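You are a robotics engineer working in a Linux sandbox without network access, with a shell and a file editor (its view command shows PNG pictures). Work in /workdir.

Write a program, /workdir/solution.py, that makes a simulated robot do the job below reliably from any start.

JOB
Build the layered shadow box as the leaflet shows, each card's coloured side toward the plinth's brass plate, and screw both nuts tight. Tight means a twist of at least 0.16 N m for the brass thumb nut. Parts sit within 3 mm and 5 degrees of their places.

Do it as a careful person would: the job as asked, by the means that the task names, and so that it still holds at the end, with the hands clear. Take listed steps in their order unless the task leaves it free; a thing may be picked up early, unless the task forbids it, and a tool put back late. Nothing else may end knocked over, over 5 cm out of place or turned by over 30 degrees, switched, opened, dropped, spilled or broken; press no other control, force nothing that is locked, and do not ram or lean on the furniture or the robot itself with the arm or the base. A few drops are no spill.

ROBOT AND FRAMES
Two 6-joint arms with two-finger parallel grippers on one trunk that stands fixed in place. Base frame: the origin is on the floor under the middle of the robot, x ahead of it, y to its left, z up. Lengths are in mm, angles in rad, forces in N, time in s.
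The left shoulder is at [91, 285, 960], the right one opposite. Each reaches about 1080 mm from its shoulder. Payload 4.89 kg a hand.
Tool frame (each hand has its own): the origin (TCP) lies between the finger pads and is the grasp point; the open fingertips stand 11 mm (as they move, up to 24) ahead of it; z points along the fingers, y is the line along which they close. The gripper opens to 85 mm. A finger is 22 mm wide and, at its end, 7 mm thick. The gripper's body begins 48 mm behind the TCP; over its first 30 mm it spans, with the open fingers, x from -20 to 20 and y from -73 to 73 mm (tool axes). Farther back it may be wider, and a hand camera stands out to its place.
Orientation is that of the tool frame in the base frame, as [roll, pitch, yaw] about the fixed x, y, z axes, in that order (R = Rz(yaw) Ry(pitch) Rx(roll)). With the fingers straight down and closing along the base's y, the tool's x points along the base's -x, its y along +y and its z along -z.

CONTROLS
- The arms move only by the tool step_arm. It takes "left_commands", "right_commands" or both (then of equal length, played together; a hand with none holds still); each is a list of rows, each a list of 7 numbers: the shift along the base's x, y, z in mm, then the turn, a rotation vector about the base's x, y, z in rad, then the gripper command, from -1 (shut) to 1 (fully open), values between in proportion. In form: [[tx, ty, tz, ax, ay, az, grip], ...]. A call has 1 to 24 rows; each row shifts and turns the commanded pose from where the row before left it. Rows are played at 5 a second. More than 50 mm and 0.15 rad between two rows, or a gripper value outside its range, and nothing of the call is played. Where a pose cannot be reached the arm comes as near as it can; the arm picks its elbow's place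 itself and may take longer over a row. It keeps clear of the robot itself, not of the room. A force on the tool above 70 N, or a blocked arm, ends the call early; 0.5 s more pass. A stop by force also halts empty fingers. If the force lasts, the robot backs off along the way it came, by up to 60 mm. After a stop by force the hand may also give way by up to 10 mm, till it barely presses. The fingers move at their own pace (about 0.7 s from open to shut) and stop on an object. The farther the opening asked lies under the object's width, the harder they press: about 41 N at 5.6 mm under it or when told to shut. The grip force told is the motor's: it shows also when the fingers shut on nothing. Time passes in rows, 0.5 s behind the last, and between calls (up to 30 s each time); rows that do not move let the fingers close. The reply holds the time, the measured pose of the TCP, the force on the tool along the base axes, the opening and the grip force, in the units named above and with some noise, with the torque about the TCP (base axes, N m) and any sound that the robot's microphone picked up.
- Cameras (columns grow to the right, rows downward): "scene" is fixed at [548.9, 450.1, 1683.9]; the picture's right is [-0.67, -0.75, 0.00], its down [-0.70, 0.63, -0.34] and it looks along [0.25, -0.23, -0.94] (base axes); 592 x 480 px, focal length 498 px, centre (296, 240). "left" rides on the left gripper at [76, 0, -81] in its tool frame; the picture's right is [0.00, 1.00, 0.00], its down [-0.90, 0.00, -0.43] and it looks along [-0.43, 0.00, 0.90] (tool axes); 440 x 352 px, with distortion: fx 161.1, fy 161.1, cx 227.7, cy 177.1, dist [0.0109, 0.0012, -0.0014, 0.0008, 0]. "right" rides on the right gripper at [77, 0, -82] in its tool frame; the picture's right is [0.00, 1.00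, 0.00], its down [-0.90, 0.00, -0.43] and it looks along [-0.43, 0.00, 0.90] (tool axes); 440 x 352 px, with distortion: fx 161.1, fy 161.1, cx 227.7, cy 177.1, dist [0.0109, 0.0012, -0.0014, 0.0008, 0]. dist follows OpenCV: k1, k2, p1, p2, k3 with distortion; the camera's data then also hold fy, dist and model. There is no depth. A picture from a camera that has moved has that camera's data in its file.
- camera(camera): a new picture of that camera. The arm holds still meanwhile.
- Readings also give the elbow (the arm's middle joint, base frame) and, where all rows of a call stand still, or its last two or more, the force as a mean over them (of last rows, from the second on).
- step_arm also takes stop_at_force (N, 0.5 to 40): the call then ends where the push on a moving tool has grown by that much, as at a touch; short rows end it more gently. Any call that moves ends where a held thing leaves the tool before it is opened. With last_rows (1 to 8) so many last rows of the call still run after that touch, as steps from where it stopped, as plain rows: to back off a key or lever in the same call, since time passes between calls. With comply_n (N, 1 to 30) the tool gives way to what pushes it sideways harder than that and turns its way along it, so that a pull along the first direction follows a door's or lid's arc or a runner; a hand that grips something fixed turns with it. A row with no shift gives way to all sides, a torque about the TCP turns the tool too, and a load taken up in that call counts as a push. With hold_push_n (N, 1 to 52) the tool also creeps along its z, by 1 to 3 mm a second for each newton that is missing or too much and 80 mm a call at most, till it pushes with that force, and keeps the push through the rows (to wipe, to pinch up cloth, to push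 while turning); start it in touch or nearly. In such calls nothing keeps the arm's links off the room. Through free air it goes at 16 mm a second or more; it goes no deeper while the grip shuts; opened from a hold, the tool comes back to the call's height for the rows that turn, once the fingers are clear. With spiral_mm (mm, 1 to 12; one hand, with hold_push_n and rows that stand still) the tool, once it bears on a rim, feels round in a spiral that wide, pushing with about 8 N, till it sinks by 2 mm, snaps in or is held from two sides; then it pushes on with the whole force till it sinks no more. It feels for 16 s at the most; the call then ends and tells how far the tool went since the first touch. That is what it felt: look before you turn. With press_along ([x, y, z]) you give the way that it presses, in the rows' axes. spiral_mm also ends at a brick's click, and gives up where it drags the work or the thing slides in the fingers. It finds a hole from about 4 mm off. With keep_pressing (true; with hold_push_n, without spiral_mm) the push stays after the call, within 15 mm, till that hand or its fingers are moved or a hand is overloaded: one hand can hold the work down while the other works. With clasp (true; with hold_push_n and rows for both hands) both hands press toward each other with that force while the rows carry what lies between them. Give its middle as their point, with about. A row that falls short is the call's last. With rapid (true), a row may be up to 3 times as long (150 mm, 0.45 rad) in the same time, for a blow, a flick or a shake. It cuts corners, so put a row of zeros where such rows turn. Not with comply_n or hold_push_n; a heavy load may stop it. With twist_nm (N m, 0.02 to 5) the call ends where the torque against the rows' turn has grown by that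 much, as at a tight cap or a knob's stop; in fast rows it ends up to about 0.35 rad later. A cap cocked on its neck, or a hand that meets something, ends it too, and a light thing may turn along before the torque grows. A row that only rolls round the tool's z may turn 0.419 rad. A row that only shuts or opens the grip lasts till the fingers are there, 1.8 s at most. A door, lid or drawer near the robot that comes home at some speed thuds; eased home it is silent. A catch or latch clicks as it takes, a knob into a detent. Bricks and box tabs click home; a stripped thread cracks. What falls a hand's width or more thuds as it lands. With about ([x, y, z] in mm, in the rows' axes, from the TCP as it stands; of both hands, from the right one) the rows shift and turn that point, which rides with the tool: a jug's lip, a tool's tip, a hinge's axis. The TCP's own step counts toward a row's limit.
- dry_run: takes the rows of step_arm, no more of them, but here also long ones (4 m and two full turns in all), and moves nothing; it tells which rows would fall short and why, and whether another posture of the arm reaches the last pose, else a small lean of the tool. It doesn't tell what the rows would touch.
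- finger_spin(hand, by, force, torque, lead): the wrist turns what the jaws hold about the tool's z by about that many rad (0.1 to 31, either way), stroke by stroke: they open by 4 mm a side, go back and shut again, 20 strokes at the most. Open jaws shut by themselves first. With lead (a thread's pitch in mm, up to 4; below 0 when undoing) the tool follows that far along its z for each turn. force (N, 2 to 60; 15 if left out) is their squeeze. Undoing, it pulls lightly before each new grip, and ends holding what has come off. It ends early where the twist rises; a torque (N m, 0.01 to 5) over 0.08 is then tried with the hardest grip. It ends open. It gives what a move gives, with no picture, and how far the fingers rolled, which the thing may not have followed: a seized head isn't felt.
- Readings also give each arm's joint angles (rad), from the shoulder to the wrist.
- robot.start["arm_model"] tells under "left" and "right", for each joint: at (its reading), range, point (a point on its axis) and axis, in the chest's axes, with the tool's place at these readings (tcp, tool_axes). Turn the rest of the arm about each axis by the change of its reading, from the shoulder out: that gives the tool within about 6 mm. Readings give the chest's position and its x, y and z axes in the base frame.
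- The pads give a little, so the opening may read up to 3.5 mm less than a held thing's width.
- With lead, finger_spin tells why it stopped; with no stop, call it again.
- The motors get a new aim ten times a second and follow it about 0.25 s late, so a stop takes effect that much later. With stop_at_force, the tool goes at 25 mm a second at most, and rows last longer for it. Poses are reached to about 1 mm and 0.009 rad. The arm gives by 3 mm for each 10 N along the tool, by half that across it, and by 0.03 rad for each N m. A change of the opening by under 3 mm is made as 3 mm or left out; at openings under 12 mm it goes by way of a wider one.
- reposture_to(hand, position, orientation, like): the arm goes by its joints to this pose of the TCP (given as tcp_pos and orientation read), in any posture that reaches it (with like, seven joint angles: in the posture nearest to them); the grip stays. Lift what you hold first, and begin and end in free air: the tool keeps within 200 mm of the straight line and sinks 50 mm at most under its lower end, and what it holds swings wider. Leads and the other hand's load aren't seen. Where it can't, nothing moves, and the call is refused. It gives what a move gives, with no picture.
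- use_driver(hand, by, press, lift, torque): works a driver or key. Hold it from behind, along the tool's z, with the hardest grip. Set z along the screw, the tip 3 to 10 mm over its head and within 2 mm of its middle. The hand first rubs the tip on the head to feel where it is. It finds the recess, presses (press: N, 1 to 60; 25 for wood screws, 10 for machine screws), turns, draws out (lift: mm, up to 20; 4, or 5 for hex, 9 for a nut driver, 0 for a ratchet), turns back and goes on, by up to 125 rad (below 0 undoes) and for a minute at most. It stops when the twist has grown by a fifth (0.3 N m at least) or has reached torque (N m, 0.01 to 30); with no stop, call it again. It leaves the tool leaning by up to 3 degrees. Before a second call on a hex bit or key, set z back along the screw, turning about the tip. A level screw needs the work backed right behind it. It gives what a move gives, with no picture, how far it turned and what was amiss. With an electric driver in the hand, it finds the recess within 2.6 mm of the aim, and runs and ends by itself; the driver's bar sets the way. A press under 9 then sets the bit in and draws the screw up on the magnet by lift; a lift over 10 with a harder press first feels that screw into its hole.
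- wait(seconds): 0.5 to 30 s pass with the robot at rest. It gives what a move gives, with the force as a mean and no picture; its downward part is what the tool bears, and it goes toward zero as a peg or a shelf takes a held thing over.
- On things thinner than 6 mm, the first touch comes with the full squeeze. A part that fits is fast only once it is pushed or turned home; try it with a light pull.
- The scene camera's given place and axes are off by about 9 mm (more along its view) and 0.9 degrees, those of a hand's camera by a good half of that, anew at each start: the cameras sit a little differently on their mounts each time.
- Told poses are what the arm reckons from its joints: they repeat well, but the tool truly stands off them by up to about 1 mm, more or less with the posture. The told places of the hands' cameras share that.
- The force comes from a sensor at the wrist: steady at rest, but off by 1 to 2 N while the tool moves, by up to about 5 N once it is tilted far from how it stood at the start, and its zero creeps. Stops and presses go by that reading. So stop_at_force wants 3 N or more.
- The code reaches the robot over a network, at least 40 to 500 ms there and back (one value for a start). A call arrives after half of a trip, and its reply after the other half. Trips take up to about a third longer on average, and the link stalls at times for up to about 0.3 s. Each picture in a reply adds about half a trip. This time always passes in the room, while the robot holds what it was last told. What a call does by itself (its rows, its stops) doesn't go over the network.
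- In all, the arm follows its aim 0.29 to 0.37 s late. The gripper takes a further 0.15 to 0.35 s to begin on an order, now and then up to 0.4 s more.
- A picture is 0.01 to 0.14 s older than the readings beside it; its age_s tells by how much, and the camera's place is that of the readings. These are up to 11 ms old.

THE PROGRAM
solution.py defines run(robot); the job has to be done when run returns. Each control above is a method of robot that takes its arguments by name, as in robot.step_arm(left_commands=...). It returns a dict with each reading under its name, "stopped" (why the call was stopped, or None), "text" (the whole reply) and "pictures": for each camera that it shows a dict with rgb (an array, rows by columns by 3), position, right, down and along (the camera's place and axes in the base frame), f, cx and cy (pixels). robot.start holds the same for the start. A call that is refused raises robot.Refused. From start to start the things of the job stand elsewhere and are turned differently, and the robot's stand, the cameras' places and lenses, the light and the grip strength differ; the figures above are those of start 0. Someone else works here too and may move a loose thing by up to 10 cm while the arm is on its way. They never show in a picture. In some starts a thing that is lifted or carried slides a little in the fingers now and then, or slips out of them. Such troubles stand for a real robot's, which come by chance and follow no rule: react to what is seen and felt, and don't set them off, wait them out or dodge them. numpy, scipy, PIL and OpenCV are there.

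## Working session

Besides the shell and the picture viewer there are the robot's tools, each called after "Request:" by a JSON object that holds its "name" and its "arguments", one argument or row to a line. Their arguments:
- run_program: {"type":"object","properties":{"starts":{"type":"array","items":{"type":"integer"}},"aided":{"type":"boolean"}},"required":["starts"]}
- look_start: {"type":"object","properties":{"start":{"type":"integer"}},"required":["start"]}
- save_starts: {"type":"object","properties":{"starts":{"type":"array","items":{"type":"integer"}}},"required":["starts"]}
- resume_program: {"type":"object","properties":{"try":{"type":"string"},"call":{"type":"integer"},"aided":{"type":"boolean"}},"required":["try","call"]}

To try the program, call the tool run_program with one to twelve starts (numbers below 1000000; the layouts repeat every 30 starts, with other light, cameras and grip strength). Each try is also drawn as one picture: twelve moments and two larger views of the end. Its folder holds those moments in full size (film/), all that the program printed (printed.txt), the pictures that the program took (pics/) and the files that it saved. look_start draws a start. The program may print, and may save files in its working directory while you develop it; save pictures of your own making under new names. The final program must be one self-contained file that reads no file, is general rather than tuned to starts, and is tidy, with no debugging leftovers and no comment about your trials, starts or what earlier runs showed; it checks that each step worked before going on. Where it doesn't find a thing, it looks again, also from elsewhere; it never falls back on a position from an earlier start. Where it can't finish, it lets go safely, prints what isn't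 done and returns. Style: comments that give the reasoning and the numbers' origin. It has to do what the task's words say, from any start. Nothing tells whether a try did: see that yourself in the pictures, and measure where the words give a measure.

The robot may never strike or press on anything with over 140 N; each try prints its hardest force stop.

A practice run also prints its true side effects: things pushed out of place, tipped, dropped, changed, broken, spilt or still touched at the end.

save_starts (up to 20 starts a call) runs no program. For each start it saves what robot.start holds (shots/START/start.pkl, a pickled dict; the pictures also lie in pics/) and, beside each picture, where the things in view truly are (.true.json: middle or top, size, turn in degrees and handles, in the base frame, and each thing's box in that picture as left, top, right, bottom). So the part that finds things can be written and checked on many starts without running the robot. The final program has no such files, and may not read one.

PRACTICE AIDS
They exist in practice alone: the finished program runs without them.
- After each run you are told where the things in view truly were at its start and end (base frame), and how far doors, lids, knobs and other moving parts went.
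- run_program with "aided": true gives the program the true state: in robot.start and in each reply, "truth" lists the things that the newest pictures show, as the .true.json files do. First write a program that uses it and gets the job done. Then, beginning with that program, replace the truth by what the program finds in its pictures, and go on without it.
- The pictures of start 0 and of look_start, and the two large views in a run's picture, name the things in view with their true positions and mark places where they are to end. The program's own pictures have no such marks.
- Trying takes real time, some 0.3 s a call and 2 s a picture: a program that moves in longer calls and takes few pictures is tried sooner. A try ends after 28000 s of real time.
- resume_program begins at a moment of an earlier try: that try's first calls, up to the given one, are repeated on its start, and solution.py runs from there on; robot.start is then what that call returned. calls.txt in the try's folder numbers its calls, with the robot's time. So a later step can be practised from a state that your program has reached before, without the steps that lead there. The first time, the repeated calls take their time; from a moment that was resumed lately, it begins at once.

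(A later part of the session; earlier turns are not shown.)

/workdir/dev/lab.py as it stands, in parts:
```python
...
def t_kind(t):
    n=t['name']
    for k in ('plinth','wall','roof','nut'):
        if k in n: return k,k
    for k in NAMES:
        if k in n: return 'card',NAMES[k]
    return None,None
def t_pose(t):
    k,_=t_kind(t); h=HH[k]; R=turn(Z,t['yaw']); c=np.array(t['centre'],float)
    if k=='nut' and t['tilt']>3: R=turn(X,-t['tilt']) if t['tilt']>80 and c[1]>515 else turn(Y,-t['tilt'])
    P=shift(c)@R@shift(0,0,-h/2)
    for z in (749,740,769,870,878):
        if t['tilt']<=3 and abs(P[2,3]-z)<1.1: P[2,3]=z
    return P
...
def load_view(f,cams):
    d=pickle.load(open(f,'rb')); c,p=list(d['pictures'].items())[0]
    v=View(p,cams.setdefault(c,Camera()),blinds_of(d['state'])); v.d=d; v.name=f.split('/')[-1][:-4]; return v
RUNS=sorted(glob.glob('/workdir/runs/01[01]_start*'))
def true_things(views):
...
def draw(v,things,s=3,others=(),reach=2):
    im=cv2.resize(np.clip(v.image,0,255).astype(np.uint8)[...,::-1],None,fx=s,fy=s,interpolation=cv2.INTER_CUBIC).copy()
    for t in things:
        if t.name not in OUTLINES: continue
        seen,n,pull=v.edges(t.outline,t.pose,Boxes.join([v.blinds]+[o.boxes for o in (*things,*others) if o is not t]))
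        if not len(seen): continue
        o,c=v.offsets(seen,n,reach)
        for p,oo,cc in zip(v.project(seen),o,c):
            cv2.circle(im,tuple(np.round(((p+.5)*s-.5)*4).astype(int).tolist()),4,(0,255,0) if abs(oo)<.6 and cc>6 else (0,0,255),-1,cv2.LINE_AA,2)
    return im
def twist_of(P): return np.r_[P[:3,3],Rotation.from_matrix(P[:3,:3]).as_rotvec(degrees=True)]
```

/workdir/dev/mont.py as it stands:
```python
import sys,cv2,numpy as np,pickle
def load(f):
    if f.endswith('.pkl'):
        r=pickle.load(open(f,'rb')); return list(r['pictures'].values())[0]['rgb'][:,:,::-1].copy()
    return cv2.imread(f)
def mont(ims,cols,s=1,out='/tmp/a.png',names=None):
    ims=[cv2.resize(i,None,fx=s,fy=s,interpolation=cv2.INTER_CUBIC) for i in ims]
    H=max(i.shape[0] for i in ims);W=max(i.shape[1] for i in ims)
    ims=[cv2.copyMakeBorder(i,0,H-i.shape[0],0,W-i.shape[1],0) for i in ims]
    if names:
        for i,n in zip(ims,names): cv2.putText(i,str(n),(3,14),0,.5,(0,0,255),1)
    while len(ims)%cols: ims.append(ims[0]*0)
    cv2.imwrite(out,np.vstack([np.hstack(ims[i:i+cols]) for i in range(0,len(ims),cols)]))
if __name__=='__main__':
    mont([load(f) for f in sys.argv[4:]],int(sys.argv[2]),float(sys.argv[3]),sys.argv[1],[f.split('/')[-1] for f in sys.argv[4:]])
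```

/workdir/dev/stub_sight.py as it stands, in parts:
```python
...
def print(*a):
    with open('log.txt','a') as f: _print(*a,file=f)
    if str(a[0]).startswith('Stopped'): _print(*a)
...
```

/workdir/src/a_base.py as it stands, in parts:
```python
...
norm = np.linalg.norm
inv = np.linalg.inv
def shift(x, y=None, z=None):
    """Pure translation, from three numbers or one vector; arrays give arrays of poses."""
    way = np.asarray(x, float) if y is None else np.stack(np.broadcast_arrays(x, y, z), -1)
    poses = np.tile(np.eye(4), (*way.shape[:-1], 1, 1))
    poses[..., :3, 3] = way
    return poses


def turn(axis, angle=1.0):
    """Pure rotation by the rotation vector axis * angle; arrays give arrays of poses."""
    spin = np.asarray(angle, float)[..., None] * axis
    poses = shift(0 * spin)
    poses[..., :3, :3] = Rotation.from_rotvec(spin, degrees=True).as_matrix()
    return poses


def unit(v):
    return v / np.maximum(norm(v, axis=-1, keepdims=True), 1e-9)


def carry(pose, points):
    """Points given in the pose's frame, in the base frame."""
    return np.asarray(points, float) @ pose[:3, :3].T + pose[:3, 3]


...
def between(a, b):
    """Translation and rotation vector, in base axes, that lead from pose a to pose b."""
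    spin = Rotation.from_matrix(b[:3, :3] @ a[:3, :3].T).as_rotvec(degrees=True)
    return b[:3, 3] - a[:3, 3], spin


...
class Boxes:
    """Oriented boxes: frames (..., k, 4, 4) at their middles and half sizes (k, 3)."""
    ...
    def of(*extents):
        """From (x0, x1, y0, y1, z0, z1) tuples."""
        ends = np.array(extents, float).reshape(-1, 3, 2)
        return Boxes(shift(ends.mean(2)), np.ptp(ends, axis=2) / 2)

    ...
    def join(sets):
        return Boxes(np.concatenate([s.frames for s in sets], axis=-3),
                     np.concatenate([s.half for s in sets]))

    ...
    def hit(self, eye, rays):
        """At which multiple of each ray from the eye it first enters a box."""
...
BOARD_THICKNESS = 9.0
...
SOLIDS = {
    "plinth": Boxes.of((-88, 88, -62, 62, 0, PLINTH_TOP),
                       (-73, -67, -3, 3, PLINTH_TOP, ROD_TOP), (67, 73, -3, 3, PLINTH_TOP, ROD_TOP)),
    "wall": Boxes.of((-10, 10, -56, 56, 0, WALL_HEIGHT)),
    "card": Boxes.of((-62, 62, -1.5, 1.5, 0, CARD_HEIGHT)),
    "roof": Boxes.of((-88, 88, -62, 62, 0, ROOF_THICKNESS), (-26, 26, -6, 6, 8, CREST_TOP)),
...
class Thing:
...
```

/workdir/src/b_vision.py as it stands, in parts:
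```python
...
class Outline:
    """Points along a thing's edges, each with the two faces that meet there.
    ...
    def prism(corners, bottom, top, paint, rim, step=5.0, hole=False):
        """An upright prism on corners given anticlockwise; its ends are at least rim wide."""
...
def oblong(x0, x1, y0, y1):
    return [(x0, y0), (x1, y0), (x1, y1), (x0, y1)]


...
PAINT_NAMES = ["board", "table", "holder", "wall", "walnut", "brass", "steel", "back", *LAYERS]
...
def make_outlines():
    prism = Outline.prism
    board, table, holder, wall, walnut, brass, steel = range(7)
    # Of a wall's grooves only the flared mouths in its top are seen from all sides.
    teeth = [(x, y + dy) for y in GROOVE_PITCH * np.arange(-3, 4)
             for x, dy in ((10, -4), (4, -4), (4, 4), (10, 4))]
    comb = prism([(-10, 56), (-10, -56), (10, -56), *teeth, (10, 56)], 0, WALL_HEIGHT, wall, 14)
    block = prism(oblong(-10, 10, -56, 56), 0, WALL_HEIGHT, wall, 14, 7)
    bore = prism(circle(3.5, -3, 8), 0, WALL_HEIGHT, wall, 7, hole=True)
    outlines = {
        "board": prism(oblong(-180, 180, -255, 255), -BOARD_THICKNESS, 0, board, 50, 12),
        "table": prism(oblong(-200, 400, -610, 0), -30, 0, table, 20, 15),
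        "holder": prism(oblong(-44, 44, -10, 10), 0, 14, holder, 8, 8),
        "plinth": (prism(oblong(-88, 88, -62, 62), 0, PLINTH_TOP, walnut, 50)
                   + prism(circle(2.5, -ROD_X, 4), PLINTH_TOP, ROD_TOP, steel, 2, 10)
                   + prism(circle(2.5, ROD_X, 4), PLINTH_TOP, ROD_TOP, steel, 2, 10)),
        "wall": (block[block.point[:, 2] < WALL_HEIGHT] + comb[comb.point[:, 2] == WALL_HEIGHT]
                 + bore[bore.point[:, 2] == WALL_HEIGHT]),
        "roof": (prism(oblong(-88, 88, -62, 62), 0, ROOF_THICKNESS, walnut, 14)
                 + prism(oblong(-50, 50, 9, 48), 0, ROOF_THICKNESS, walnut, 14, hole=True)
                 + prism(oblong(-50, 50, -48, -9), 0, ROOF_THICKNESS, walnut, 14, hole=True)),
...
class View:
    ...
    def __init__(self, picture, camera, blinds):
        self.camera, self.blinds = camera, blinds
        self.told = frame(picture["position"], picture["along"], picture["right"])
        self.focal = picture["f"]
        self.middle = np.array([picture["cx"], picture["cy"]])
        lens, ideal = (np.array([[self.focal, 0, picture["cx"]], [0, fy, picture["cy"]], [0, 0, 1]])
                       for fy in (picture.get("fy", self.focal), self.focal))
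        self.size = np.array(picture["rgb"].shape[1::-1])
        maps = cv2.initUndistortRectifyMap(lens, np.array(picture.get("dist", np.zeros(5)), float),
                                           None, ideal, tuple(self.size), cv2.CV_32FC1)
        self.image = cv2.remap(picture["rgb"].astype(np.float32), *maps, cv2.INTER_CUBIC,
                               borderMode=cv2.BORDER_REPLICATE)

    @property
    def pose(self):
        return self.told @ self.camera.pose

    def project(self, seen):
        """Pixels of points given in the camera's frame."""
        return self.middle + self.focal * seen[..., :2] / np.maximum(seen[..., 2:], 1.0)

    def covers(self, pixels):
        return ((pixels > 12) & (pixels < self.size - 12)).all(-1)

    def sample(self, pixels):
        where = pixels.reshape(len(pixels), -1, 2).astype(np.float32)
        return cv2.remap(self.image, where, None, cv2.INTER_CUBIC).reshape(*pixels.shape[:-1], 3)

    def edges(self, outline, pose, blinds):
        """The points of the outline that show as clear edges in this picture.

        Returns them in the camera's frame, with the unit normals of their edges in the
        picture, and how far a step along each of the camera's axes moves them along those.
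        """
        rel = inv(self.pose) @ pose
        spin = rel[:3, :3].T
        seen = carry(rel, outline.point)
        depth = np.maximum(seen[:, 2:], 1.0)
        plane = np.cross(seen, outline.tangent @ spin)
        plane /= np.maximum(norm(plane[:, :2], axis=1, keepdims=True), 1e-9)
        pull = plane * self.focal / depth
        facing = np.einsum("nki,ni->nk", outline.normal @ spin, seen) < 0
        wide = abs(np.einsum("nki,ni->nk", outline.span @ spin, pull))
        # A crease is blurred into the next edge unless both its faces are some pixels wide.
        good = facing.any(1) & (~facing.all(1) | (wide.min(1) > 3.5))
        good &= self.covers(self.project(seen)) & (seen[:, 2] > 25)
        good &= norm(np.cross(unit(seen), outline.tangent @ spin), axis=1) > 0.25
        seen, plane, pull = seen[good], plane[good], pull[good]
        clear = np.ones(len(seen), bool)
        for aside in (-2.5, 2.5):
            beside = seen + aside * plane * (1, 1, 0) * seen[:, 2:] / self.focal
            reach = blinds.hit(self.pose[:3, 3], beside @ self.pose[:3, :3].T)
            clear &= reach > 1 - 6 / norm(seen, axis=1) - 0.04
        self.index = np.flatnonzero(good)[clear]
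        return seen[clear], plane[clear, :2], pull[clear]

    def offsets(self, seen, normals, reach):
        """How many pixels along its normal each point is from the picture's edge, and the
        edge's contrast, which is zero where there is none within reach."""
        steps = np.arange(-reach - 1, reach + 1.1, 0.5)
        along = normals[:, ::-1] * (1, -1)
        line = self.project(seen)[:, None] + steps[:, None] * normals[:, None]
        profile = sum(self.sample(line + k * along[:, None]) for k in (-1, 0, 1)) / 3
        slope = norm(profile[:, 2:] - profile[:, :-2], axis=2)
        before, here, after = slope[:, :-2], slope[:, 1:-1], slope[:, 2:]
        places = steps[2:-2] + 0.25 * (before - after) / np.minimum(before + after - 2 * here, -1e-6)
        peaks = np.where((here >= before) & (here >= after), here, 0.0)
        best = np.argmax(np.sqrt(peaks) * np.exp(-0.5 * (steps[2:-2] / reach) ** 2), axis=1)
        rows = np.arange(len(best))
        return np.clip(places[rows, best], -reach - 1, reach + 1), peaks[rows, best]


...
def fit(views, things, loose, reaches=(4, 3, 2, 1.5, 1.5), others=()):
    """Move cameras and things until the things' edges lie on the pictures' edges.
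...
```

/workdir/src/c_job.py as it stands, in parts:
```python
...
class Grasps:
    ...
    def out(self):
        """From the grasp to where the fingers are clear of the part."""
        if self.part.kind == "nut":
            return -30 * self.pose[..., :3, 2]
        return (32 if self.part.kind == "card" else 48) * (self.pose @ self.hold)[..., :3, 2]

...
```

View /tmp/a.png

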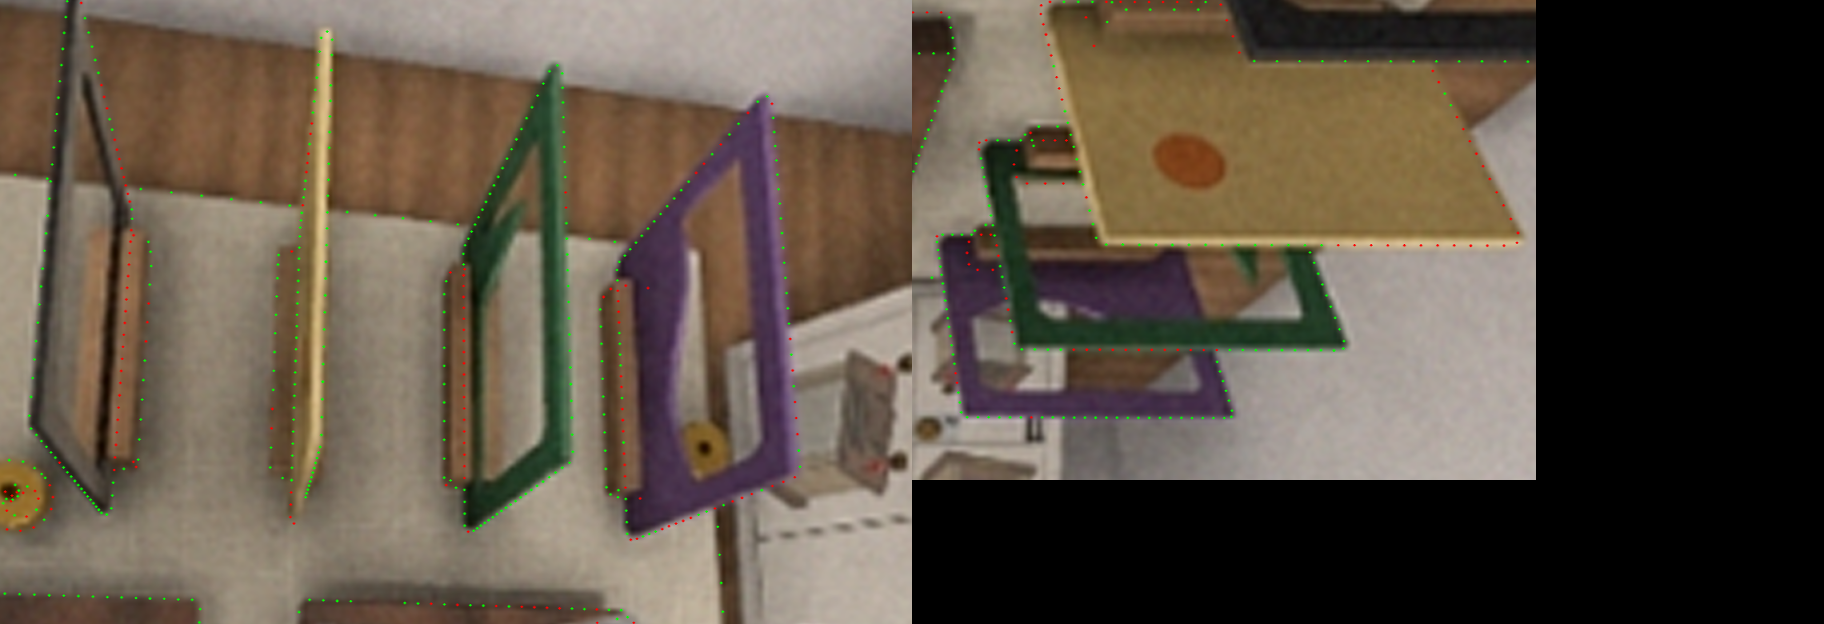

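```bash
cd /workdir && cat > /tmp/t3.py <<'E'
exec(open('/workdir/dev/lab.py').read())
cal=pickle.load(open('/tmp/cal.pkl','rb'))
for gam in (1,1.6,2.2):
  E={};M=[];S={}
  for r in RUNS:
    cams={}; V=[load_view(f,cams) for f in sorted(glob.glob(r+'/00[0-5]*.pkl'))]; T=true_things(V); t=time.time(); true={x:x.pose.copy() for x in T}
    for v in V: v.image=(np.maximum(v.image,0)/150)**gam*150/gam**.5
    cams['left'].pose=cal[r]
    board=tuple([x for x in T if x.kind=='board']+[x for x in T if x.kind=='holder'])
    loose={cams['left']:(5,5,10,.6,.6,.6),board:(5,5,.1,.02,.02,2)}
    for x in T:
        if x.kind in('plinth','roof','wall'): loose[(x,)]=5*np.array(FLAT)
        if x.kind=='card': loose[(x,)]=(5,1,.1,2,.05,1)
        if x.kind=='nut': loose[(x,)]=(5,5,5,10,10,0)
    o,c=fit(V,T,loose,(3,2,1.5,1.5)); M.append(np.median(abs(o[c>10])))
    for x in T:
        if x.kind=='holder': continue
        up=(0,0,{'card':100,'nut':10}.get(x.kind,0))
        E.setdefault(x.name,[]).append(np.r_[carry(x.pose,up)-carry(true[x],up),between(true[x],x.pose)[1]])
        for v in V:
            seen,n,pull=v.edges(x.outline,x.pose,Boxes.join([v.blinds]+[o.boxes for o in T if o is not x]))
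            if not len(seen): continue
            o,c=v.offsets(seen,n,1.5); ol=x.outline[v.index]; R=(inv(v.pose)@x.pose)[:3,:3].T
            w=np.einsum('nki,ni->nk',unit(ol.span)@R,pull); sil=(w[:,0]*w[:,1]>0)&(c>10)
            S.setdefault(x.name,[]).extend((o*-np.sign(w[:,0]))[sil])
  print(gam,np.round(M,2))
  for k,e in E.items(): print(f'{k:12s}',np.mean(e,0)[[0,1,2,4,5]],np.std(e,0)[[0,1,4,5]],'outward px',np.median(S[k]).round(2))
E
python /tmp/t3.py
```

```text
1 [0.23 0.21 0.21 0.23 0.32 0.21 0.26 0.24 0.24 0.31 0.24 0.23 0.29 0.25]
plinth       [-0.39  0.28 -0.09  0.   -0.06] [0.54 0.59 0.   0.08] outward px -0.32
wall         [-0.23 -0.02 -0.02 -0.    0.1 ] [0.53 0.74 0.   0.1 ] outward px -0.04
yellow card  [0.47 0.83 0.02 0.26 0.15] [0.74 0.58 0.26 0.1 ] outward px 0.02
pink card    [ 0.47 -0.49  0.02  0.23  0.07] [0.73 0.77 0.13 0.1 ] outward px 0.03
purple card  [-2.31 -0.48 -0.03 -1.16 -0.48] [0.58 0.59 0.29 0.19] outward px -0.06
blue card    [-1.99  0.59 -0.04 -1.02  0.24] [0.91 0.74 0.4  0.23] outward px -0.08
green card   [-2.45 -0.32 -0.05 -1.58 -0.65] [0.77 0.6  0.46 0.25] outward px -0.13
black card   [-0.57  0.12 -0.02 -0.11 -0.07] [0.5  0.51 0.19 0.12] outward px -0.13
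clear pane   [-0.05  0.02 -0.    0.12  0.03] [0.79 0.72 0.63 0.12] outward px 0.02
roof         [-0.2   0.26 -0.02  0.   -0.01] [0.49 0.57 0.   0.06] outward px -0.1
nut          [-0.01 -0.06 -0.64  0.08  0.06] [0.69 0.6  1.78 1.46] outward px -0.09
board        [ 0.17 -0.1  -0.04  0.    0.02] [0.53 0.65 0.   0.05] outward px -0.23
1.6 [0.2  0.19 0.19 0.22 0.24 0.19 0.21 0.22 0.2  0.26 0.22 0.21 0.22 0.23]
plinth       [-0.21  0.21 -0.08  0.   -0.07] [0.54 0.6  0.   0.1 ] outward px -0.24
wall         [-0.22  0.03 -0.02 -0.    0.1 ] [0.52 0.72 0.   0.1 ] outward px -0.08
yellow card  [0.37 0.68 0.01 0.22 0.09] [0.66 0.59 0.22 0.1 ] outward px 0.01
pink card    [ 0.4  -0.28  0.02  0.23  0.03] [0.7  0.76 0.13 0.11] outward px 0.04
purple card  [-2.06 -0.55 -0.02 -1.03 -0.21] [0.67 0.65 0.36 0.12] outward px -0.02
blue card    [-1.    0.13 -0.03 -0.5  -0.08] [0.94 0.78 0.39 0.21] outward px -0.07
green card   [-2.09 -0.45 -0.03 -1.28 -0.3 ] [0.95 0.55 0.42 0.15] outward px -0.08
black card   [-0.44 -0.01  0.   -0.01  0.06] [0.51 0.51 0.13 0.1 ] outward px -0.07
clear pane   [-0.15  0.09 -0.    0.04  0.04] [0.75 0.72 0.61 0.12] outward px 0.03
roof         [-0.2   0.22 -0.01  0.   -0.02] [0.49 0.57 0.   0.06] outward px -0.01
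nut          [ 0.03 -0.22 -0.49 -0.29  0.  ] [0.73 0.63 1.43 1.33] outward px -0.06
board        [ 0.1  -0.21 -0.07  0.    0.02] [0.53 0.67 0.   0.05] outward px -0.32
2.2 [0.2  0.19 0.21 0.22 0.23 0.2  0.2  0.22 0.2  0.25 0.22 0.2  0.22 0.23]
plinth       [-0.02  0.16 -0.07  0.   -0.07] [0.52 0.61 0.   0.12] outward px -0.17
wall         [-0.2   0.07 -0.03 -0.    0.1 ] [0.5  0.71 0.   0.11] outward px -0.13
yellow card  [0.29 0.54 0.01 0.2  0.05] [0.61 0.58 0.19 0.1 ] outward px 0.0
pink card    [ 0.34 -0.08  0.02  0.22  0.01] [0.69 0.74 0.14 0.11] outward px 0.05
purple card  [-1.63 -0.57 -0.01 -0.76 -0.  ] [0.77 0.7  0.44 0.11] outward px 0.02
blue card    [-0.4  -0.11 -0.02 -0.18 -0.3 ] [0.69 0.78 0.16 0.11] outward px -0.03
green card   [-0.55 -0.17 -0.02 -0.28  0.2 ] [0.87 0.49 0.39 0.17] outward px 0.0
black card   [-0.32 -0.13  0.02  0.08  0.14] [0.51 0.53 0.11 0.1 ] outward px -0.01
clear pane   [-0.23  0.14 -0.   -0.03  0.03] [0.72 0.74 0.57 0.13] outward px 0.02
roof         [-0.17  0.18  0.    0.   -0.02] [0.46 0.57 0.   0.06] outward px 0.07
nut          [ 0.06 -0.34 -0.49 -0.05 -0.  ] [0.79 0.6  1.45 1.27] outward px -0.05
board        [-0.01 -0.4  -0.09  0.    0.  ] [0.5  0.66 0.   0.05] outward px -0.38
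```

```bash
cd /workdir && python - <<'E'
s=open('/workdir/src/b_vision.py').read()
s=s.replace('''        self.image = cv2.remap(picture["rgb"].astype(np.float32), *maps, cv2.INTER_CUBIC,
                               borderMode=cv2.BORDER_REPLICATE)
''','''        # Blur spreads light, so edges stay in place only once the picture's gamma is undone.
        light = (picture["rgb"].astype(np.float32) / 255) ** 2.2
        self.image = cv2.remap(light, *maps, cv2.INTER_CUBIC).clip(0, 1)
''').replace('''        best = np.argmax(np.sqrt(peaks) * np.exp(-0.5 * (steps[2:-2] / reach) ** 2), axis=1)
''','''        peaks *= 116 / np.sqrt(profile[:, 2:-2].mean(2).clip(0.01))      # back to grey levels
        best = np.argmax(np.sqrt(peaks) * np.exp(-0.5 * (steps[2:-2] / reach) ** 2), axis=1)
''').replace("np.minimum(before + after - 2 * here, -1e-6)","np.minimum(before + after - 2 * here, -1e-9)")
s=s.replace('''        "board": prism(oblong(-180, 180, -255, 255), -BOARD_THICKNESS, 0, board, 50, 12),
        "table": prism(oblong(-200, 400, -610, 0), -30, 0, table, 20, 15),
''','''        "board": sheet[sheet.point[:, 2] == 0],
        "table": top[top.point[:, 2] == 0],
''').replace('''    outlines = {
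''','''    sheet = prism(oblong(-180, 180, -255, 255), -99, 0, board, 50, 12)
    top = prism(oblong(-200, 400, -610, 0), -99, 0, table, 20, 15)
    outlines = {
''')
open('/workdir/src/b_vision.py','w').write(s)
s=open('/workdir/dev/lab.py').read().replace("np.clip(v.image,0,255).astype","(v.image**(1/2.2)*255).astype"); open('/workdir/dev/lab.py','w').write(s)
E
cat > /tmp/t4.py <<'E'
exec(open('/workdir/dev/lab.py').read())
cal=pickle.load(open('/tmp/cal.pkl','rb')); C={}
for r in RUNS:
    cams={}; V=[load_view(f,cams) for f in sorted(glob.glob(r+'/00[0-5]*.pkl'))]; T=true_things(V); cams['left'].pose=cal[r]
    fit(V,T,{cams['left']:(5,5,10,.6,.6,.6)},(2,1.5)); cal[r]=cams['left'].pose
    T.append(Thing('table','table',[t for t in T if t.kind=='board'][0].pose@shift(0,350,-9)))
    W=[];D={}
    for v in V:
        for x in T:
            ol=x.outline; rel=inv(v.pose)@x.pose
            size=norm(ol.span,axis=2,keepdims=True)
            p=carry(rel,ol.point[:,None]+ol.span*np.minimum(.5,(6 if x.kind!='board' else 12)/size)); n=ol.normal@rel[:3,:3].T
            cos=-(unit(p)*n).sum(2); wide=size[...,0]*cos*161/p[...,2]
            ok=(cos>.15)&v.covers(v.project(p))&(p[...,2]>30)&(wide>2.5)
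            if x.kind in('board','table'): ok&=ol.normal[...,2]>.5
            if x.kind=='card': ok&=ol.point[:,2:]>16
            if not ok.any(): continue
            q=p[ok]; B=Boxes.join([v.blinds]+[o.boxes for o in T if o is not x]); cl=B.hit(v.pose[:3,3],q@v.pose[:3,:3].T)>.98
            if not cl.any(): continue
            col=v.sample(v.project(q[cl])).clip(1e-4)
            if x.kind=='board': W.append(np.percentile(col,70,axis=0))
            for c,pa,up in zip(col,ol.paint[ok][cl],(ol.normal[ok][cl]@x.pose[:3,:3].T)[:,2]): D.setdefault((PAINT_NAMES[pa],'top' if up>.5 else 'side'),[]).append(c)
    w=np.median(W,0); print(r[-7:],w,np.array(W)[:,1])
    for k,c in D.items():
        l=np.log(np.array(c)/w+.01); C.setdefault(k,[]).append(np.c_[l[:,0]-l[:,1],l[:,2]-l[:,1],l.mean(1)])
pickle.dump(cal,open('/tmp/cal.pkl','wb')); pickle.dump(C,open('/tmp/col.pkl','wb'))
for k in sorted(C):
    a=np.concatenate(C[k]); m=np.median(a,0); print(f'{k[0]:12s}{k[1]:5s}{len(a):6d}',m,1.48*np.median(abs(a-m),0),'between starts',np.std([np.median(x,0) for x in C[k]],0))
import matplotlib; matplotlib.use('Agg'); import matplotlib.pyplot as P
f,ax=P.subplots(1,2,figsize=(15,7))
cols=dict(zip(PAINT_NAMES,['tan','chocolate','orange','khaki','maroon','olive','silver','gray','yellow','hotpink','purple','blue','green','k','c']))
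for k in C:
    a=np.concatenate(C[k]); a=a[np.random.permutation(len(a))[:400]]
    ax[0].scatter(a[:,0],a[:,1],s=4,c=cols[k[0]]); ax[1].scatter(a[:,1],a[:,2],s=4,c=cols[k[0]])
P.tight_layout();P.savefig('/tmp/a.png',dpi=90)
E
python /tmp/t4.py
```

```text
_start0 [0.45 0.43 0.36] [0.45 0.41 0.36 0.41 0.46 0.44]
_start3 [0.36 0.33 0.26] [0.35 0.34 0.29 0.32 0.34 0.32]
start31 [0.5  0.45 0.37] [0.59 0.45 0.34 0.4  0.46 0.45]
start37 [0.4  0.38 0.31] [0.45 0.41 0.35 0.37 0.35 0.4 ]
start38 [0.37 0.3  0.23] [0.33 0.26 0.28 0.37 0.3  0.3 ]
start39 [0.44 0.38 0.3 ] [0.4  0.38 0.36 0.44 0.39 0.35]
start43 [0.36 0.33 0.27] [0.32 0.33 0.33 0.32 0.33 0.33]
start47 [0.43 0.38 0.29] [0.39 0.38 0.33 0.32 0.48 0.42]
start48 [0.44 0.38 0.29] [0.48 0.36 0.38 0.29 0.42 0.38]
start49 [0.56 0.55 0.48] [0.6  0.48 0.52 0.57 0.57 0.53]
start51 [0.48 0.41 0.31] [0.52 0.42 0.4  0.39 0.4  0.5 ]
start54 [0.43 0.38 0.29] [0.37 0.37 0.3  0.4  0.4  0.41]
start57 [0.46 0.43 0.35] [0.45 0.41 0.34 0.54 0.5  0.41]
start58 [0.49 0.43 0.34] [0.64 0.42 0.37 0.39 0.44 0.52]
black card  side   1532 [-0.04  0.16 -3.49] [0.05 0.06 0.15] between starts [0.02 0.02 0.08]
blue card   side   2593 [-0.8   1.06 -2.18] [0.09 0.07 0.18] between starts [0.04 0.02 0.08]
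board       top    3496 [ 0.   -0.   -0.03] [0.01 0.02 0.17] between starts [0.01 0.   0.02]
brass       side    454 [ 0.56 -1.55 -2.25] [0.12 0.38 0.56] between starts [0.12 0.22 0.49]
brass       top    1407 [ 0.48 -1.56 -1.37] [0.03 0.16 0.2 ] between starts [0.01 0.06 0.13]
clear pane  side   2195 [-0.17  0.16 -0.8 ] [0.07 0.15 0.48] between starts [0.01 0.01 0.08]
green card  side   2064 [-1.13 -0.63 -2.8 ] [0.09 0.06 0.19] between starts [0.04 0.02 0.07]
holder      side   4483 [ 0.44 -0.51 -2.25] [0.08 0.11 0.35] between starts [0.03 0.04 0.1 ]
holder      top    2241 [ 0.41 -0.43 -1.02] [0.07 0.12 0.57] between starts [0.01 0.01 0.06]
pink card   side   1977 [ 0.97  0.42 -1.37] [0.04 0.05 0.16] between starts [0.02 0.01 0.06]
purple card side   2528 [ 0.56  1.09 -2.04] [0.05 0.08 0.16] between starts [0.02 0.03 0.06]
steel       side    537 [ 0.03  0.12 -1.28] [0.22 0.25 2.04] between starts [0.1  0.08 0.35]
table       top    3704 [ 0.03  0.08 -0.83] [0.11 0.18 0.45] between starts [0.02 0.02 0.1 ]
wall        side   9362 [ 0.25 -0.39 -1.37] [0.07 0.11 0.55] between starts [0.01 0.01 0.08]
wall        top    7640 [ 0.18 -0.27  0.02] [0.04 0.07 0.27] between starts [0.01 0.01 0.07]
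walnut      side   6448 [ 0.38 -0.29 -3.12] [0.15 0.21 0.99] between starts [0.04 0.02 0.2 ]
walnut      top   22663 [ 0.51 -0.23 -1.82] [0.11 0.11 0.32] between starts [0.02 0.01 0.05]
yellow card side   1926 [ 0.27 -0.81 -1.06] [0.02 0.04 0.13] between starts [0.01 0.01 0.05]Traceback (most recent call last):
  File "/tmp/t4.py", line 29, in <module>
    import matplotlib; matplotlib.use('Agg'); import matplotlib.pyplot as P
    ^^^^^^^^^^^^^^^^^
ModuleNotFoundError: No module named 'matplotlib'
```

```bash
cd /workdir && cat > /tmp/t5.py <<'E'
exec(open('/workdir/dev/lab.py').read())
import json
for s in range(30):
    T={}
    for f in glob.glob(f'shots/{s}/pics/*.true.json'):
        for t in json.load(open(f))['things']: T[t['name']]=t
    if s==0: print([(k,v['centre'],v['size']) for k,v in T.items() if not t_kind(v)[0]])
    y=[v for k,v in T.items() if 'yellow' in k]; l=[v for k,v in T.items() if 'leaflet' in k]
    print(s,l and y and (np.array(l[0]['centre'])-y[0]['centre']+(0,182,0)).tolist()[:2],l and l[0]['yaw'],end='; ')
cal=pickle.load(open('/tmp/cal.pkl','rb')); r=RUNS[10]
cams={}; V=[load_view(f,cams) for f in sorted(glob.glob(r+'/00[0-5]*.pkl'))]; T=true_things(V); cams['left'].pose=cal[r]
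def rect(v,P,w,h,res):
    g=np.stack(np.meshgrid(np.arange(*w,res),np.arange(*h,res)),-1); X_=np.concatenate([g,0*g[...,:1]],-1)
    im=v.sample(v.project(carry(inv(v.pose)@P,X_))).clip(0,1)**(1/2.2)*255; im=im.astype(np.uint8)[...,::-1].copy()
    for a in range(-(-w[0]//50)*50,w[1],50):
        for b in range(-(-h[0]//50)*50,h[1],50): cv2.drawMarker(im,(round((a-w[0])/res),round((b-h[0])/res)),(0,0,255),0,5,1)
    return im
L=shift(980,257,740)@turn(Y,30)@turn(Y,-90)
mont([rect(V[0],shift(0,0,740),(550,1250),(-100,650),1.25),rect(V[2],shift(0,0,740),(550,1250),(-100,650),1.25),rect(V[0],L,(-50,350),(-250,250),1)],3,1)
E
python /tmp/t5.py
```

```text
[]
0 [] []; 1 [] []; 2 [] []; 3 [] []; 4 [] []; 5 [] []; 6 [] []; 7 [] []; 8 [] []; 9 [] []; 10 [] []; 11 [] []; 12 [] []; 13 [] []; 14 [] []; 15 [] []; 16 [] []; 17 [] []; 18 [] []; 19 [] []; 20 [] []; 21 [] []; 22 [] []; 23 [] []; 24 [] []; 25 [] []; 26 [] []; 27 [] []; 28 [] []; 29 [] []; 
```

View /tmp/a.png

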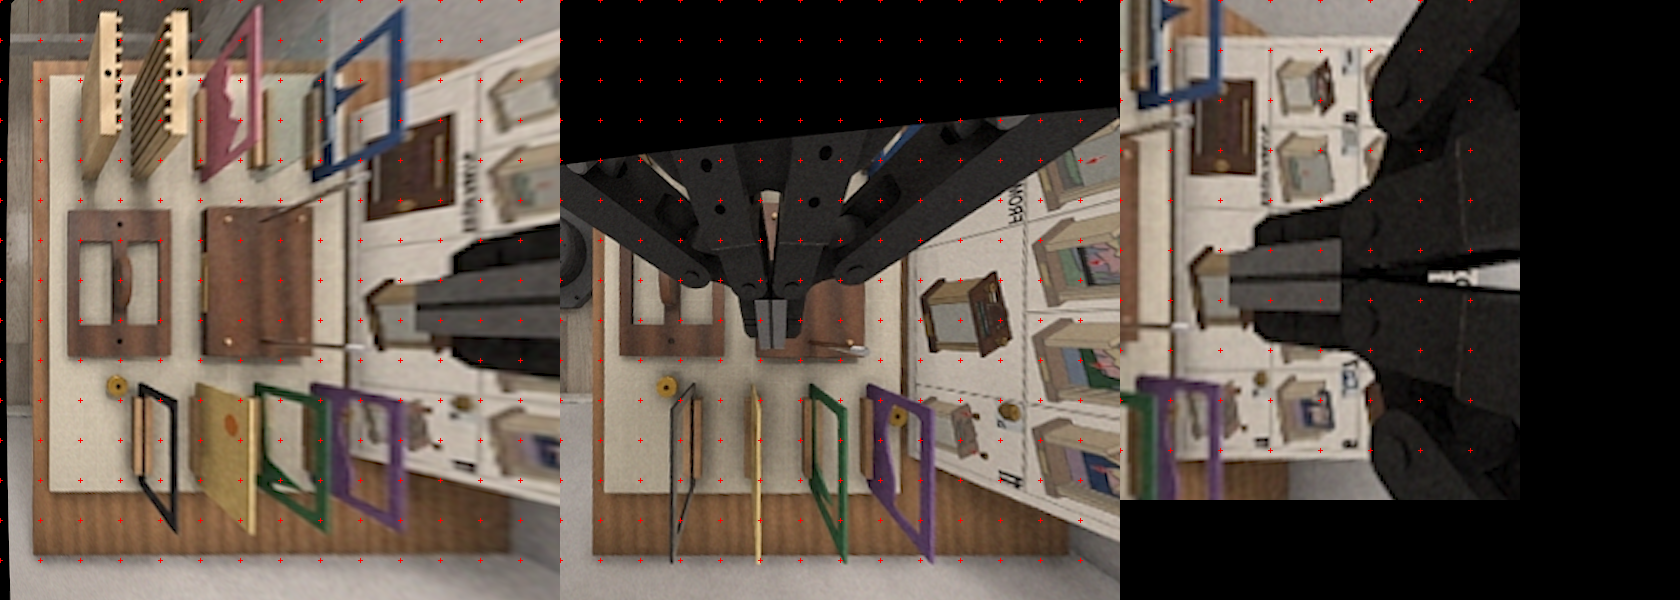

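```bash
cd /workdir && cat > /tmp/t5.py <<'E'
exec(open('/workdir/dev/lab.py').read())
cal=pickle.load(open('/tmp/cal.pkl','rb'))
top=Outline.prism(oblong(-198,398,-279,336),-99,0,1,20,10); top=top[top.point[:,2]==0]
bd=OUTLINES['board']; bd=Outline.prism(oblong(-180,180,-255,255),-99,0,1,20,10); bd=bd[bd.point[:,2]==0]
lf=Outline.prism(oblong(0,297,-210,210),-99,0,1,20,10); lf=lf[lf.point[:,2]==0]
SOLIDS['none']=Boxes.of((0,1,0,1,-900,-899))
for r in RUNS:
    cams={}; V=[load_view(f,cams) for f in sorted(glob.glob(r+'/00[0-5]*.pkl'))]; T=true_things(V); cams['left'].pose=cal[r]
    B=[t for t in T if t.kind=='board'][0]; out=[]; LF=Thing('leaflet','leaflet',B.pose@shift(190,2,-9)@turn(Y,30))
    for ol,P,oth in((top,B.pose@shift(0,0,-9),T+[LF]),(bd,B.pose,[t for t in T if t is not B])):
      for ax,sg in((0,-1),(0,1),(1,-1),(1,1)):
        OUTLINES['e']=ol[ol.normal[:,1,ax]*sg>.5]; e=Thing('e','none',P.copy()); s=np.zeros(6); s[ax]=10
        fit(V,[e],{(e,):s},(3,2,1.5),oth); out.append((inv(P)@e.pose)[ax,3]+OUTLINES['e'].point[0,ax])
    OUTLINES['e']=lf; P=B.pose@shift(190,0,-9)@turn(Y,-60); e=Thing('e','none',P.copy()); fit(V,[e],{(e,):(5,5,5,0,3,0)},(4,3,2,1.5),T)
    print(r[-7:],np.round(out,1),twist_of(inv(B.pose)@e.pose))
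OUTLINES['e']=lf
mont([draw(V[i],[e],1.5,T) for i in (0,2,4)],3,1)
E
python /tmp/t5.py
```

```text
_start0 [-199.   397.8 -278.8  339.1 -179.6  178.9 -254.2  253.8] [186.94  -0.06 -12.08   0.   -60.21   0.  ]
_start3 [-199.9  400.2 -278.1  338.9 -179.7  178.6 -253.8  253.6] [186.77  -0.22 -12.03   0.   -60.2    0.  ]
start31 [-198.4  400.7 -280.1  339.3 -179.1  179.5 -255.5  253.7] [187.21  -0.77 -10.56   0.   -59.89   0.  ]
start37 [-198.9  397.8 -277.4  339.7 -179.5  178.8 -252.9  254.3] [186.3    0.02 -10.47   0.   -59.8    0.  ]
start38 [-198.6  401.7 -281.4  340.3 -179.2  180.1 -256.8  254.4] [187.15  -0.76  -8.96   0.   -59.86   0.  ]
start39 [-199.3  398.7 -278.5  339.3 -179.4  179.  -253.9  253.9] [187.07  -0.45 -11.66   0.   -60.02   0.  ]
start43 [-198.6  400.8 -279.4  338.9 -179.4  178.7 -254.8  252.8] [186.63  -0.61 -11.52   0.   -60.03   0.  ]
start47 [-197.6  401.2 -283.2  334.8 -179.6  179.3 -254.3  254. ] [188.37  -5.08 -12.44   0.   -60.04   0.  ]
start48 [-200.4  396.9 -278.2  339.7 -179.8  178.6 -253.6  254.4] [186.57  -0.14 -11.21   0.   -59.84   0.  ]
start49 [-198.9  399.8 -279.3  339.1 -179.2  179.3 -254.7  253.6] [187.34  -0.58 -11.09   0.   -59.96   0.  ]
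start51 [-199.8  398.6 -277.7  339.3 -179.3  179.  -253.1  254.3] [186.47   0.04  -9.86   0.   -59.66   0.  ]
start54 [-198.8  400.7 -280.1  339.1 -179.4  179.3 -255.5  253.6] [187.2   -0.79 -10.99   0.   -60.17   0.  ]
start57 [-198.8  401.4 -279.2  340.7 -178.9  179.8 -254.5  254.9] [187.8    0.01  -9.57   0.   -59.97   0.  ]
start58 [-199.8  398.3 -277.4  338.5 -179.5  178.  -252.9  253.2] [187.33  -0.52 -13.53   0.   -60.36   0.  ]
```

View /tmp/a.png

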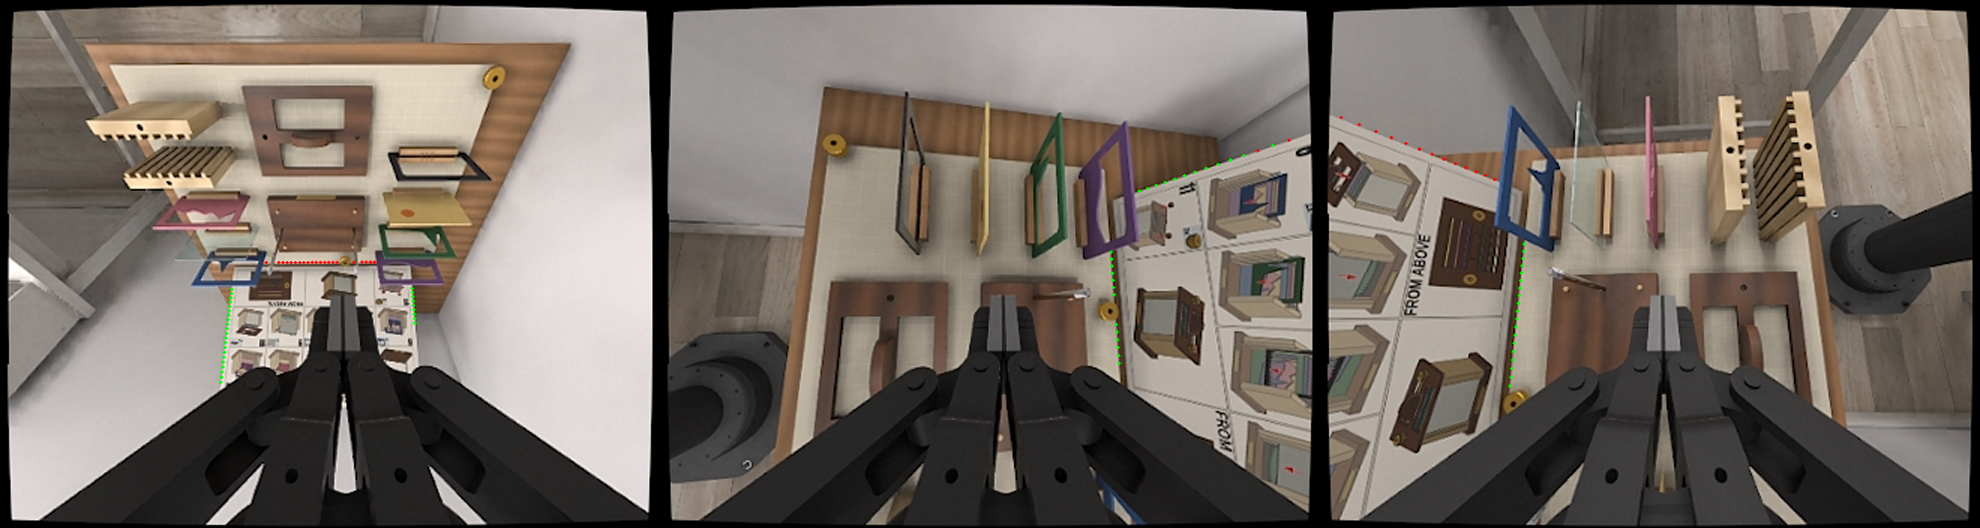

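```bash
cd /workdir
python - <<'E'
s=open('/workdir/src/b_vision.py').read()
s=s.replace("((pixels > 12) & (pixels < self.size - 12))","((pixels > 15) & (pixels < self.size - 15))").replace("oblong(-200, 400, -610, 0)","oblong(-200, 400, -620, 0)")
open('/workdir/src/b_vision.py','w').write(s)
E
cat > /tmp/t4.py <<'E'
exec(open('/workdir/dev/lab.py').read())
cal=pickle.load(open('/tmp/cal.pkl','rb')); C={}
for r in RUNS:
    cams={}; V=[load_view(f,cams) for f in sorted(glob.glob(r+'/0*_left.pkl'))[:30]]; T0=true_things(V[:6]); cams['left'].pose=cal[r]
    fixed=[t for t in T0 if t.kind in('board','holder')]; fixed.append(Thing('table','table',fixed[0].pose@shift(0,340,-9)))
    W=[];D={}
    for v in V:
        T=fixed+[Thing(t_kind(t)[1],t_kind(t)[0],t_pose(t)) for t in v.d['truth'] if t_kind(t)[0]]
        for x in T:
            ol=x.outline; rel=inv(v.pose)@x.pose
            size=norm(ol.span,axis=2,keepdims=True)
            p=carry(rel,ol.point[:,None]+ol.span*np.minimum(.5,(6 if x.kind!='board' else 12)/size)); n=ol.normal@rel[:3,:3].T
            cos=-(unit(p)*n).sum(2); wide=size[...,0]*cos*161/p[...,2]
            ok=(cos>.15)&v.covers(v.project(p))&(p[...,2]>30)&(wide>3)
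            if x.kind in('board','table'): ok&=ol.normal[...,2]>.5
            if x.kind=='card': ok&=ol.point[:,2:]>16
            if not ok.any(): continue
            q=p[ok]; B=Boxes.join([v.blinds]+[o.boxes for o in T if o is not x]); cl=B.hit(v.pose[:3,3],q@v.pose[:3,:3].T)>.98
            if not cl.any(): continue
            col=v.sample(v.project(q[cl])).clip(1e-4)**(1/2.2)
            if x.kind=='board' and len(W)<6: W.append(np.percentile(col,70,axis=0))
            for c,pa,up in zip(col,ol.paint[ok][cl],(ol.normal[ok][cl]@x.pose[:3,:3].T)[:,2]): D.setdefault((PAINT_NAMES[pa],'top' if up>.5 else 'side'),[]).append(c)
    w=np.median(W,0)
    for k,c in D.items(): C.setdefault(k,[]).append(np.array(c)/w)
    print(w,end='')
print()
for k in sorted(C):
    a=np.concatenate(C[k]); m=np.median(a,0); s=a@m/(m@m); d=norm(a-s[:,None]*m,axis=1)
    print(f'{k[0]:12s}{k[1]:5s}{len(a):6d}',m,'shade',np.percentile(s,[5,25,75,95]),'off',np.percentile(d*100,[50,75,90]))
E
python /tmp/t4.py
```

```text
[0.7  0.68 0.63][0.63 0.61 0.54][0.72 0.69 0.63][0.66 0.65 0.59][0.63 0.58 0.51][0.69 0.65 0.58][0.63 0.6  0.55][0.68 0.65 0.57][0.69 0.65 0.57][0.77 0.76 0.71][0.72 0.67 0.59][0.68 0.65 0.57][0.7  0.68 0.62][0.72 0.68 0.62]
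back        side   3726 [0.5  0.48 0.48] shade [0.86 0.95 1.05 1.13] off [0.77 1.16 1.61]
black card  side   1540 [0.16 0.17 0.19] shade [0.82 0.93 1.07 1.18] off [0.55 0.8  1.15]
black card  top    1027 [0.23 0.23 0.25] shade [0.51 0.78 1.16 1.52] off [1.88 2.57 4.25]
blue card   side   5033 [0.22 0.35 0.58] shade [0.82 0.94 1.06 1.15] off [1.03 1.69 3.04]
blue card   top     527 [0.31 0.43 0.71] shade [0.62 0.8  1.13 1.36] off [2.17 3.47 9.07]
board       top   19773 [0.97 0.97 0.97] shade [0.66 0.9  1.07 1.16] off [0.82 1.27 1.92]
brass       side   1672 [0.56 0.42 0.16] shade [0.16 0.67 1.17 1.45] off [ 4.37  7.59 10.82]
brass       top    5356 [0.79 0.63 0.29] shade [0.77 0.92 1.06 1.2 ] off [1.55 2.7  4.68]
clear pane  side   4857 [0.66 0.7  0.73] shade [0.5  0.75 1.15 1.3 ] off [ 3.82  7.02 12.69]
clear pane  top     297 [0.85 0.9  0.95] shade [0.78 0.89 1.08 1.2 ] off [1.94 3.44 5.63]
green card  side   3436 [0.17 0.33 0.24] shade [0.72 0.91 1.09 1.2 ] off [0.83 1.28 2.14]
green card  top    1288 [0.29 0.44 0.35] shade [0.36 0.85 1.14 1.31] off [2.69 3.95 5.27]
holder      side  12970 [0.42 0.34 0.26] shade [0.58 0.85 1.16 1.52] off [1.64 3.26 6.61]
holder      top   19105 [0.77 0.63 0.52] shade [0.55 0.84 1.13 1.46] off [2.28 4.57 8.45]
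pink card   side   3329 [0.65 0.41 0.51] shade [0.81 0.94 1.06 1.14] off [0.89 1.36 2.02]
pink card   top    1153 [0.8  0.55 0.67] shade [0.33 0.88 1.23 1.45] off [1.68 3.29 4.56]
purple card side   4181 [0.36 0.27 0.48] shade [0.69 0.91 1.07 1.17] off [0.99 1.45 2.19]
purple card top    1134 [0.45 0.36 0.57] shade [0.32 0.9  1.11 1.32] off [2.04 2.9  3.93]
steel       side   1157 [0.6  0.61 0.66] shade [0.27 0.47 1.32 1.85] off [ 2.1   8.96 11.12]
steel       top      41 [0.45 0.46 0.5 ] shade [0.63 0.84 1.14 1.73] off [1.41 2.18 2.56]
table       top   19973 [0.71 0.58 0.49] shade [0.54 0.79 1.21 1.72] off [ 3.95 13.49 28.26]
wall        side  22579 [0.6  0.53 0.43] shade [0.41 0.75 1.23 1.67] off [2.27 4.07 7.02]
wall        top   29773 [0.92 0.83 0.71] shade [0.42 0.8  1.21 1.38] off [2.84 5.16 7.82]
walnut      side   9557 [0.27 0.21 0.18] shade [0.27 0.69 1.58 2.36] off [2.96 5.72 8.74]
walnut      top   78467 [0.5  0.4  0.35] shade [0.55 0.85 1.13 1.34] off [1.97 3.31 5.24]
yellow card side   2157 [0.75 0.66 0.45] shade [0.52 0.95 1.04 1.12] off [0.84 1.36 2.71]
yellow card top    1567 [0.87 0.8  0.61] shade [0.29 0.89 1.19 1.34] off [1.41 2.13 3.05]
```

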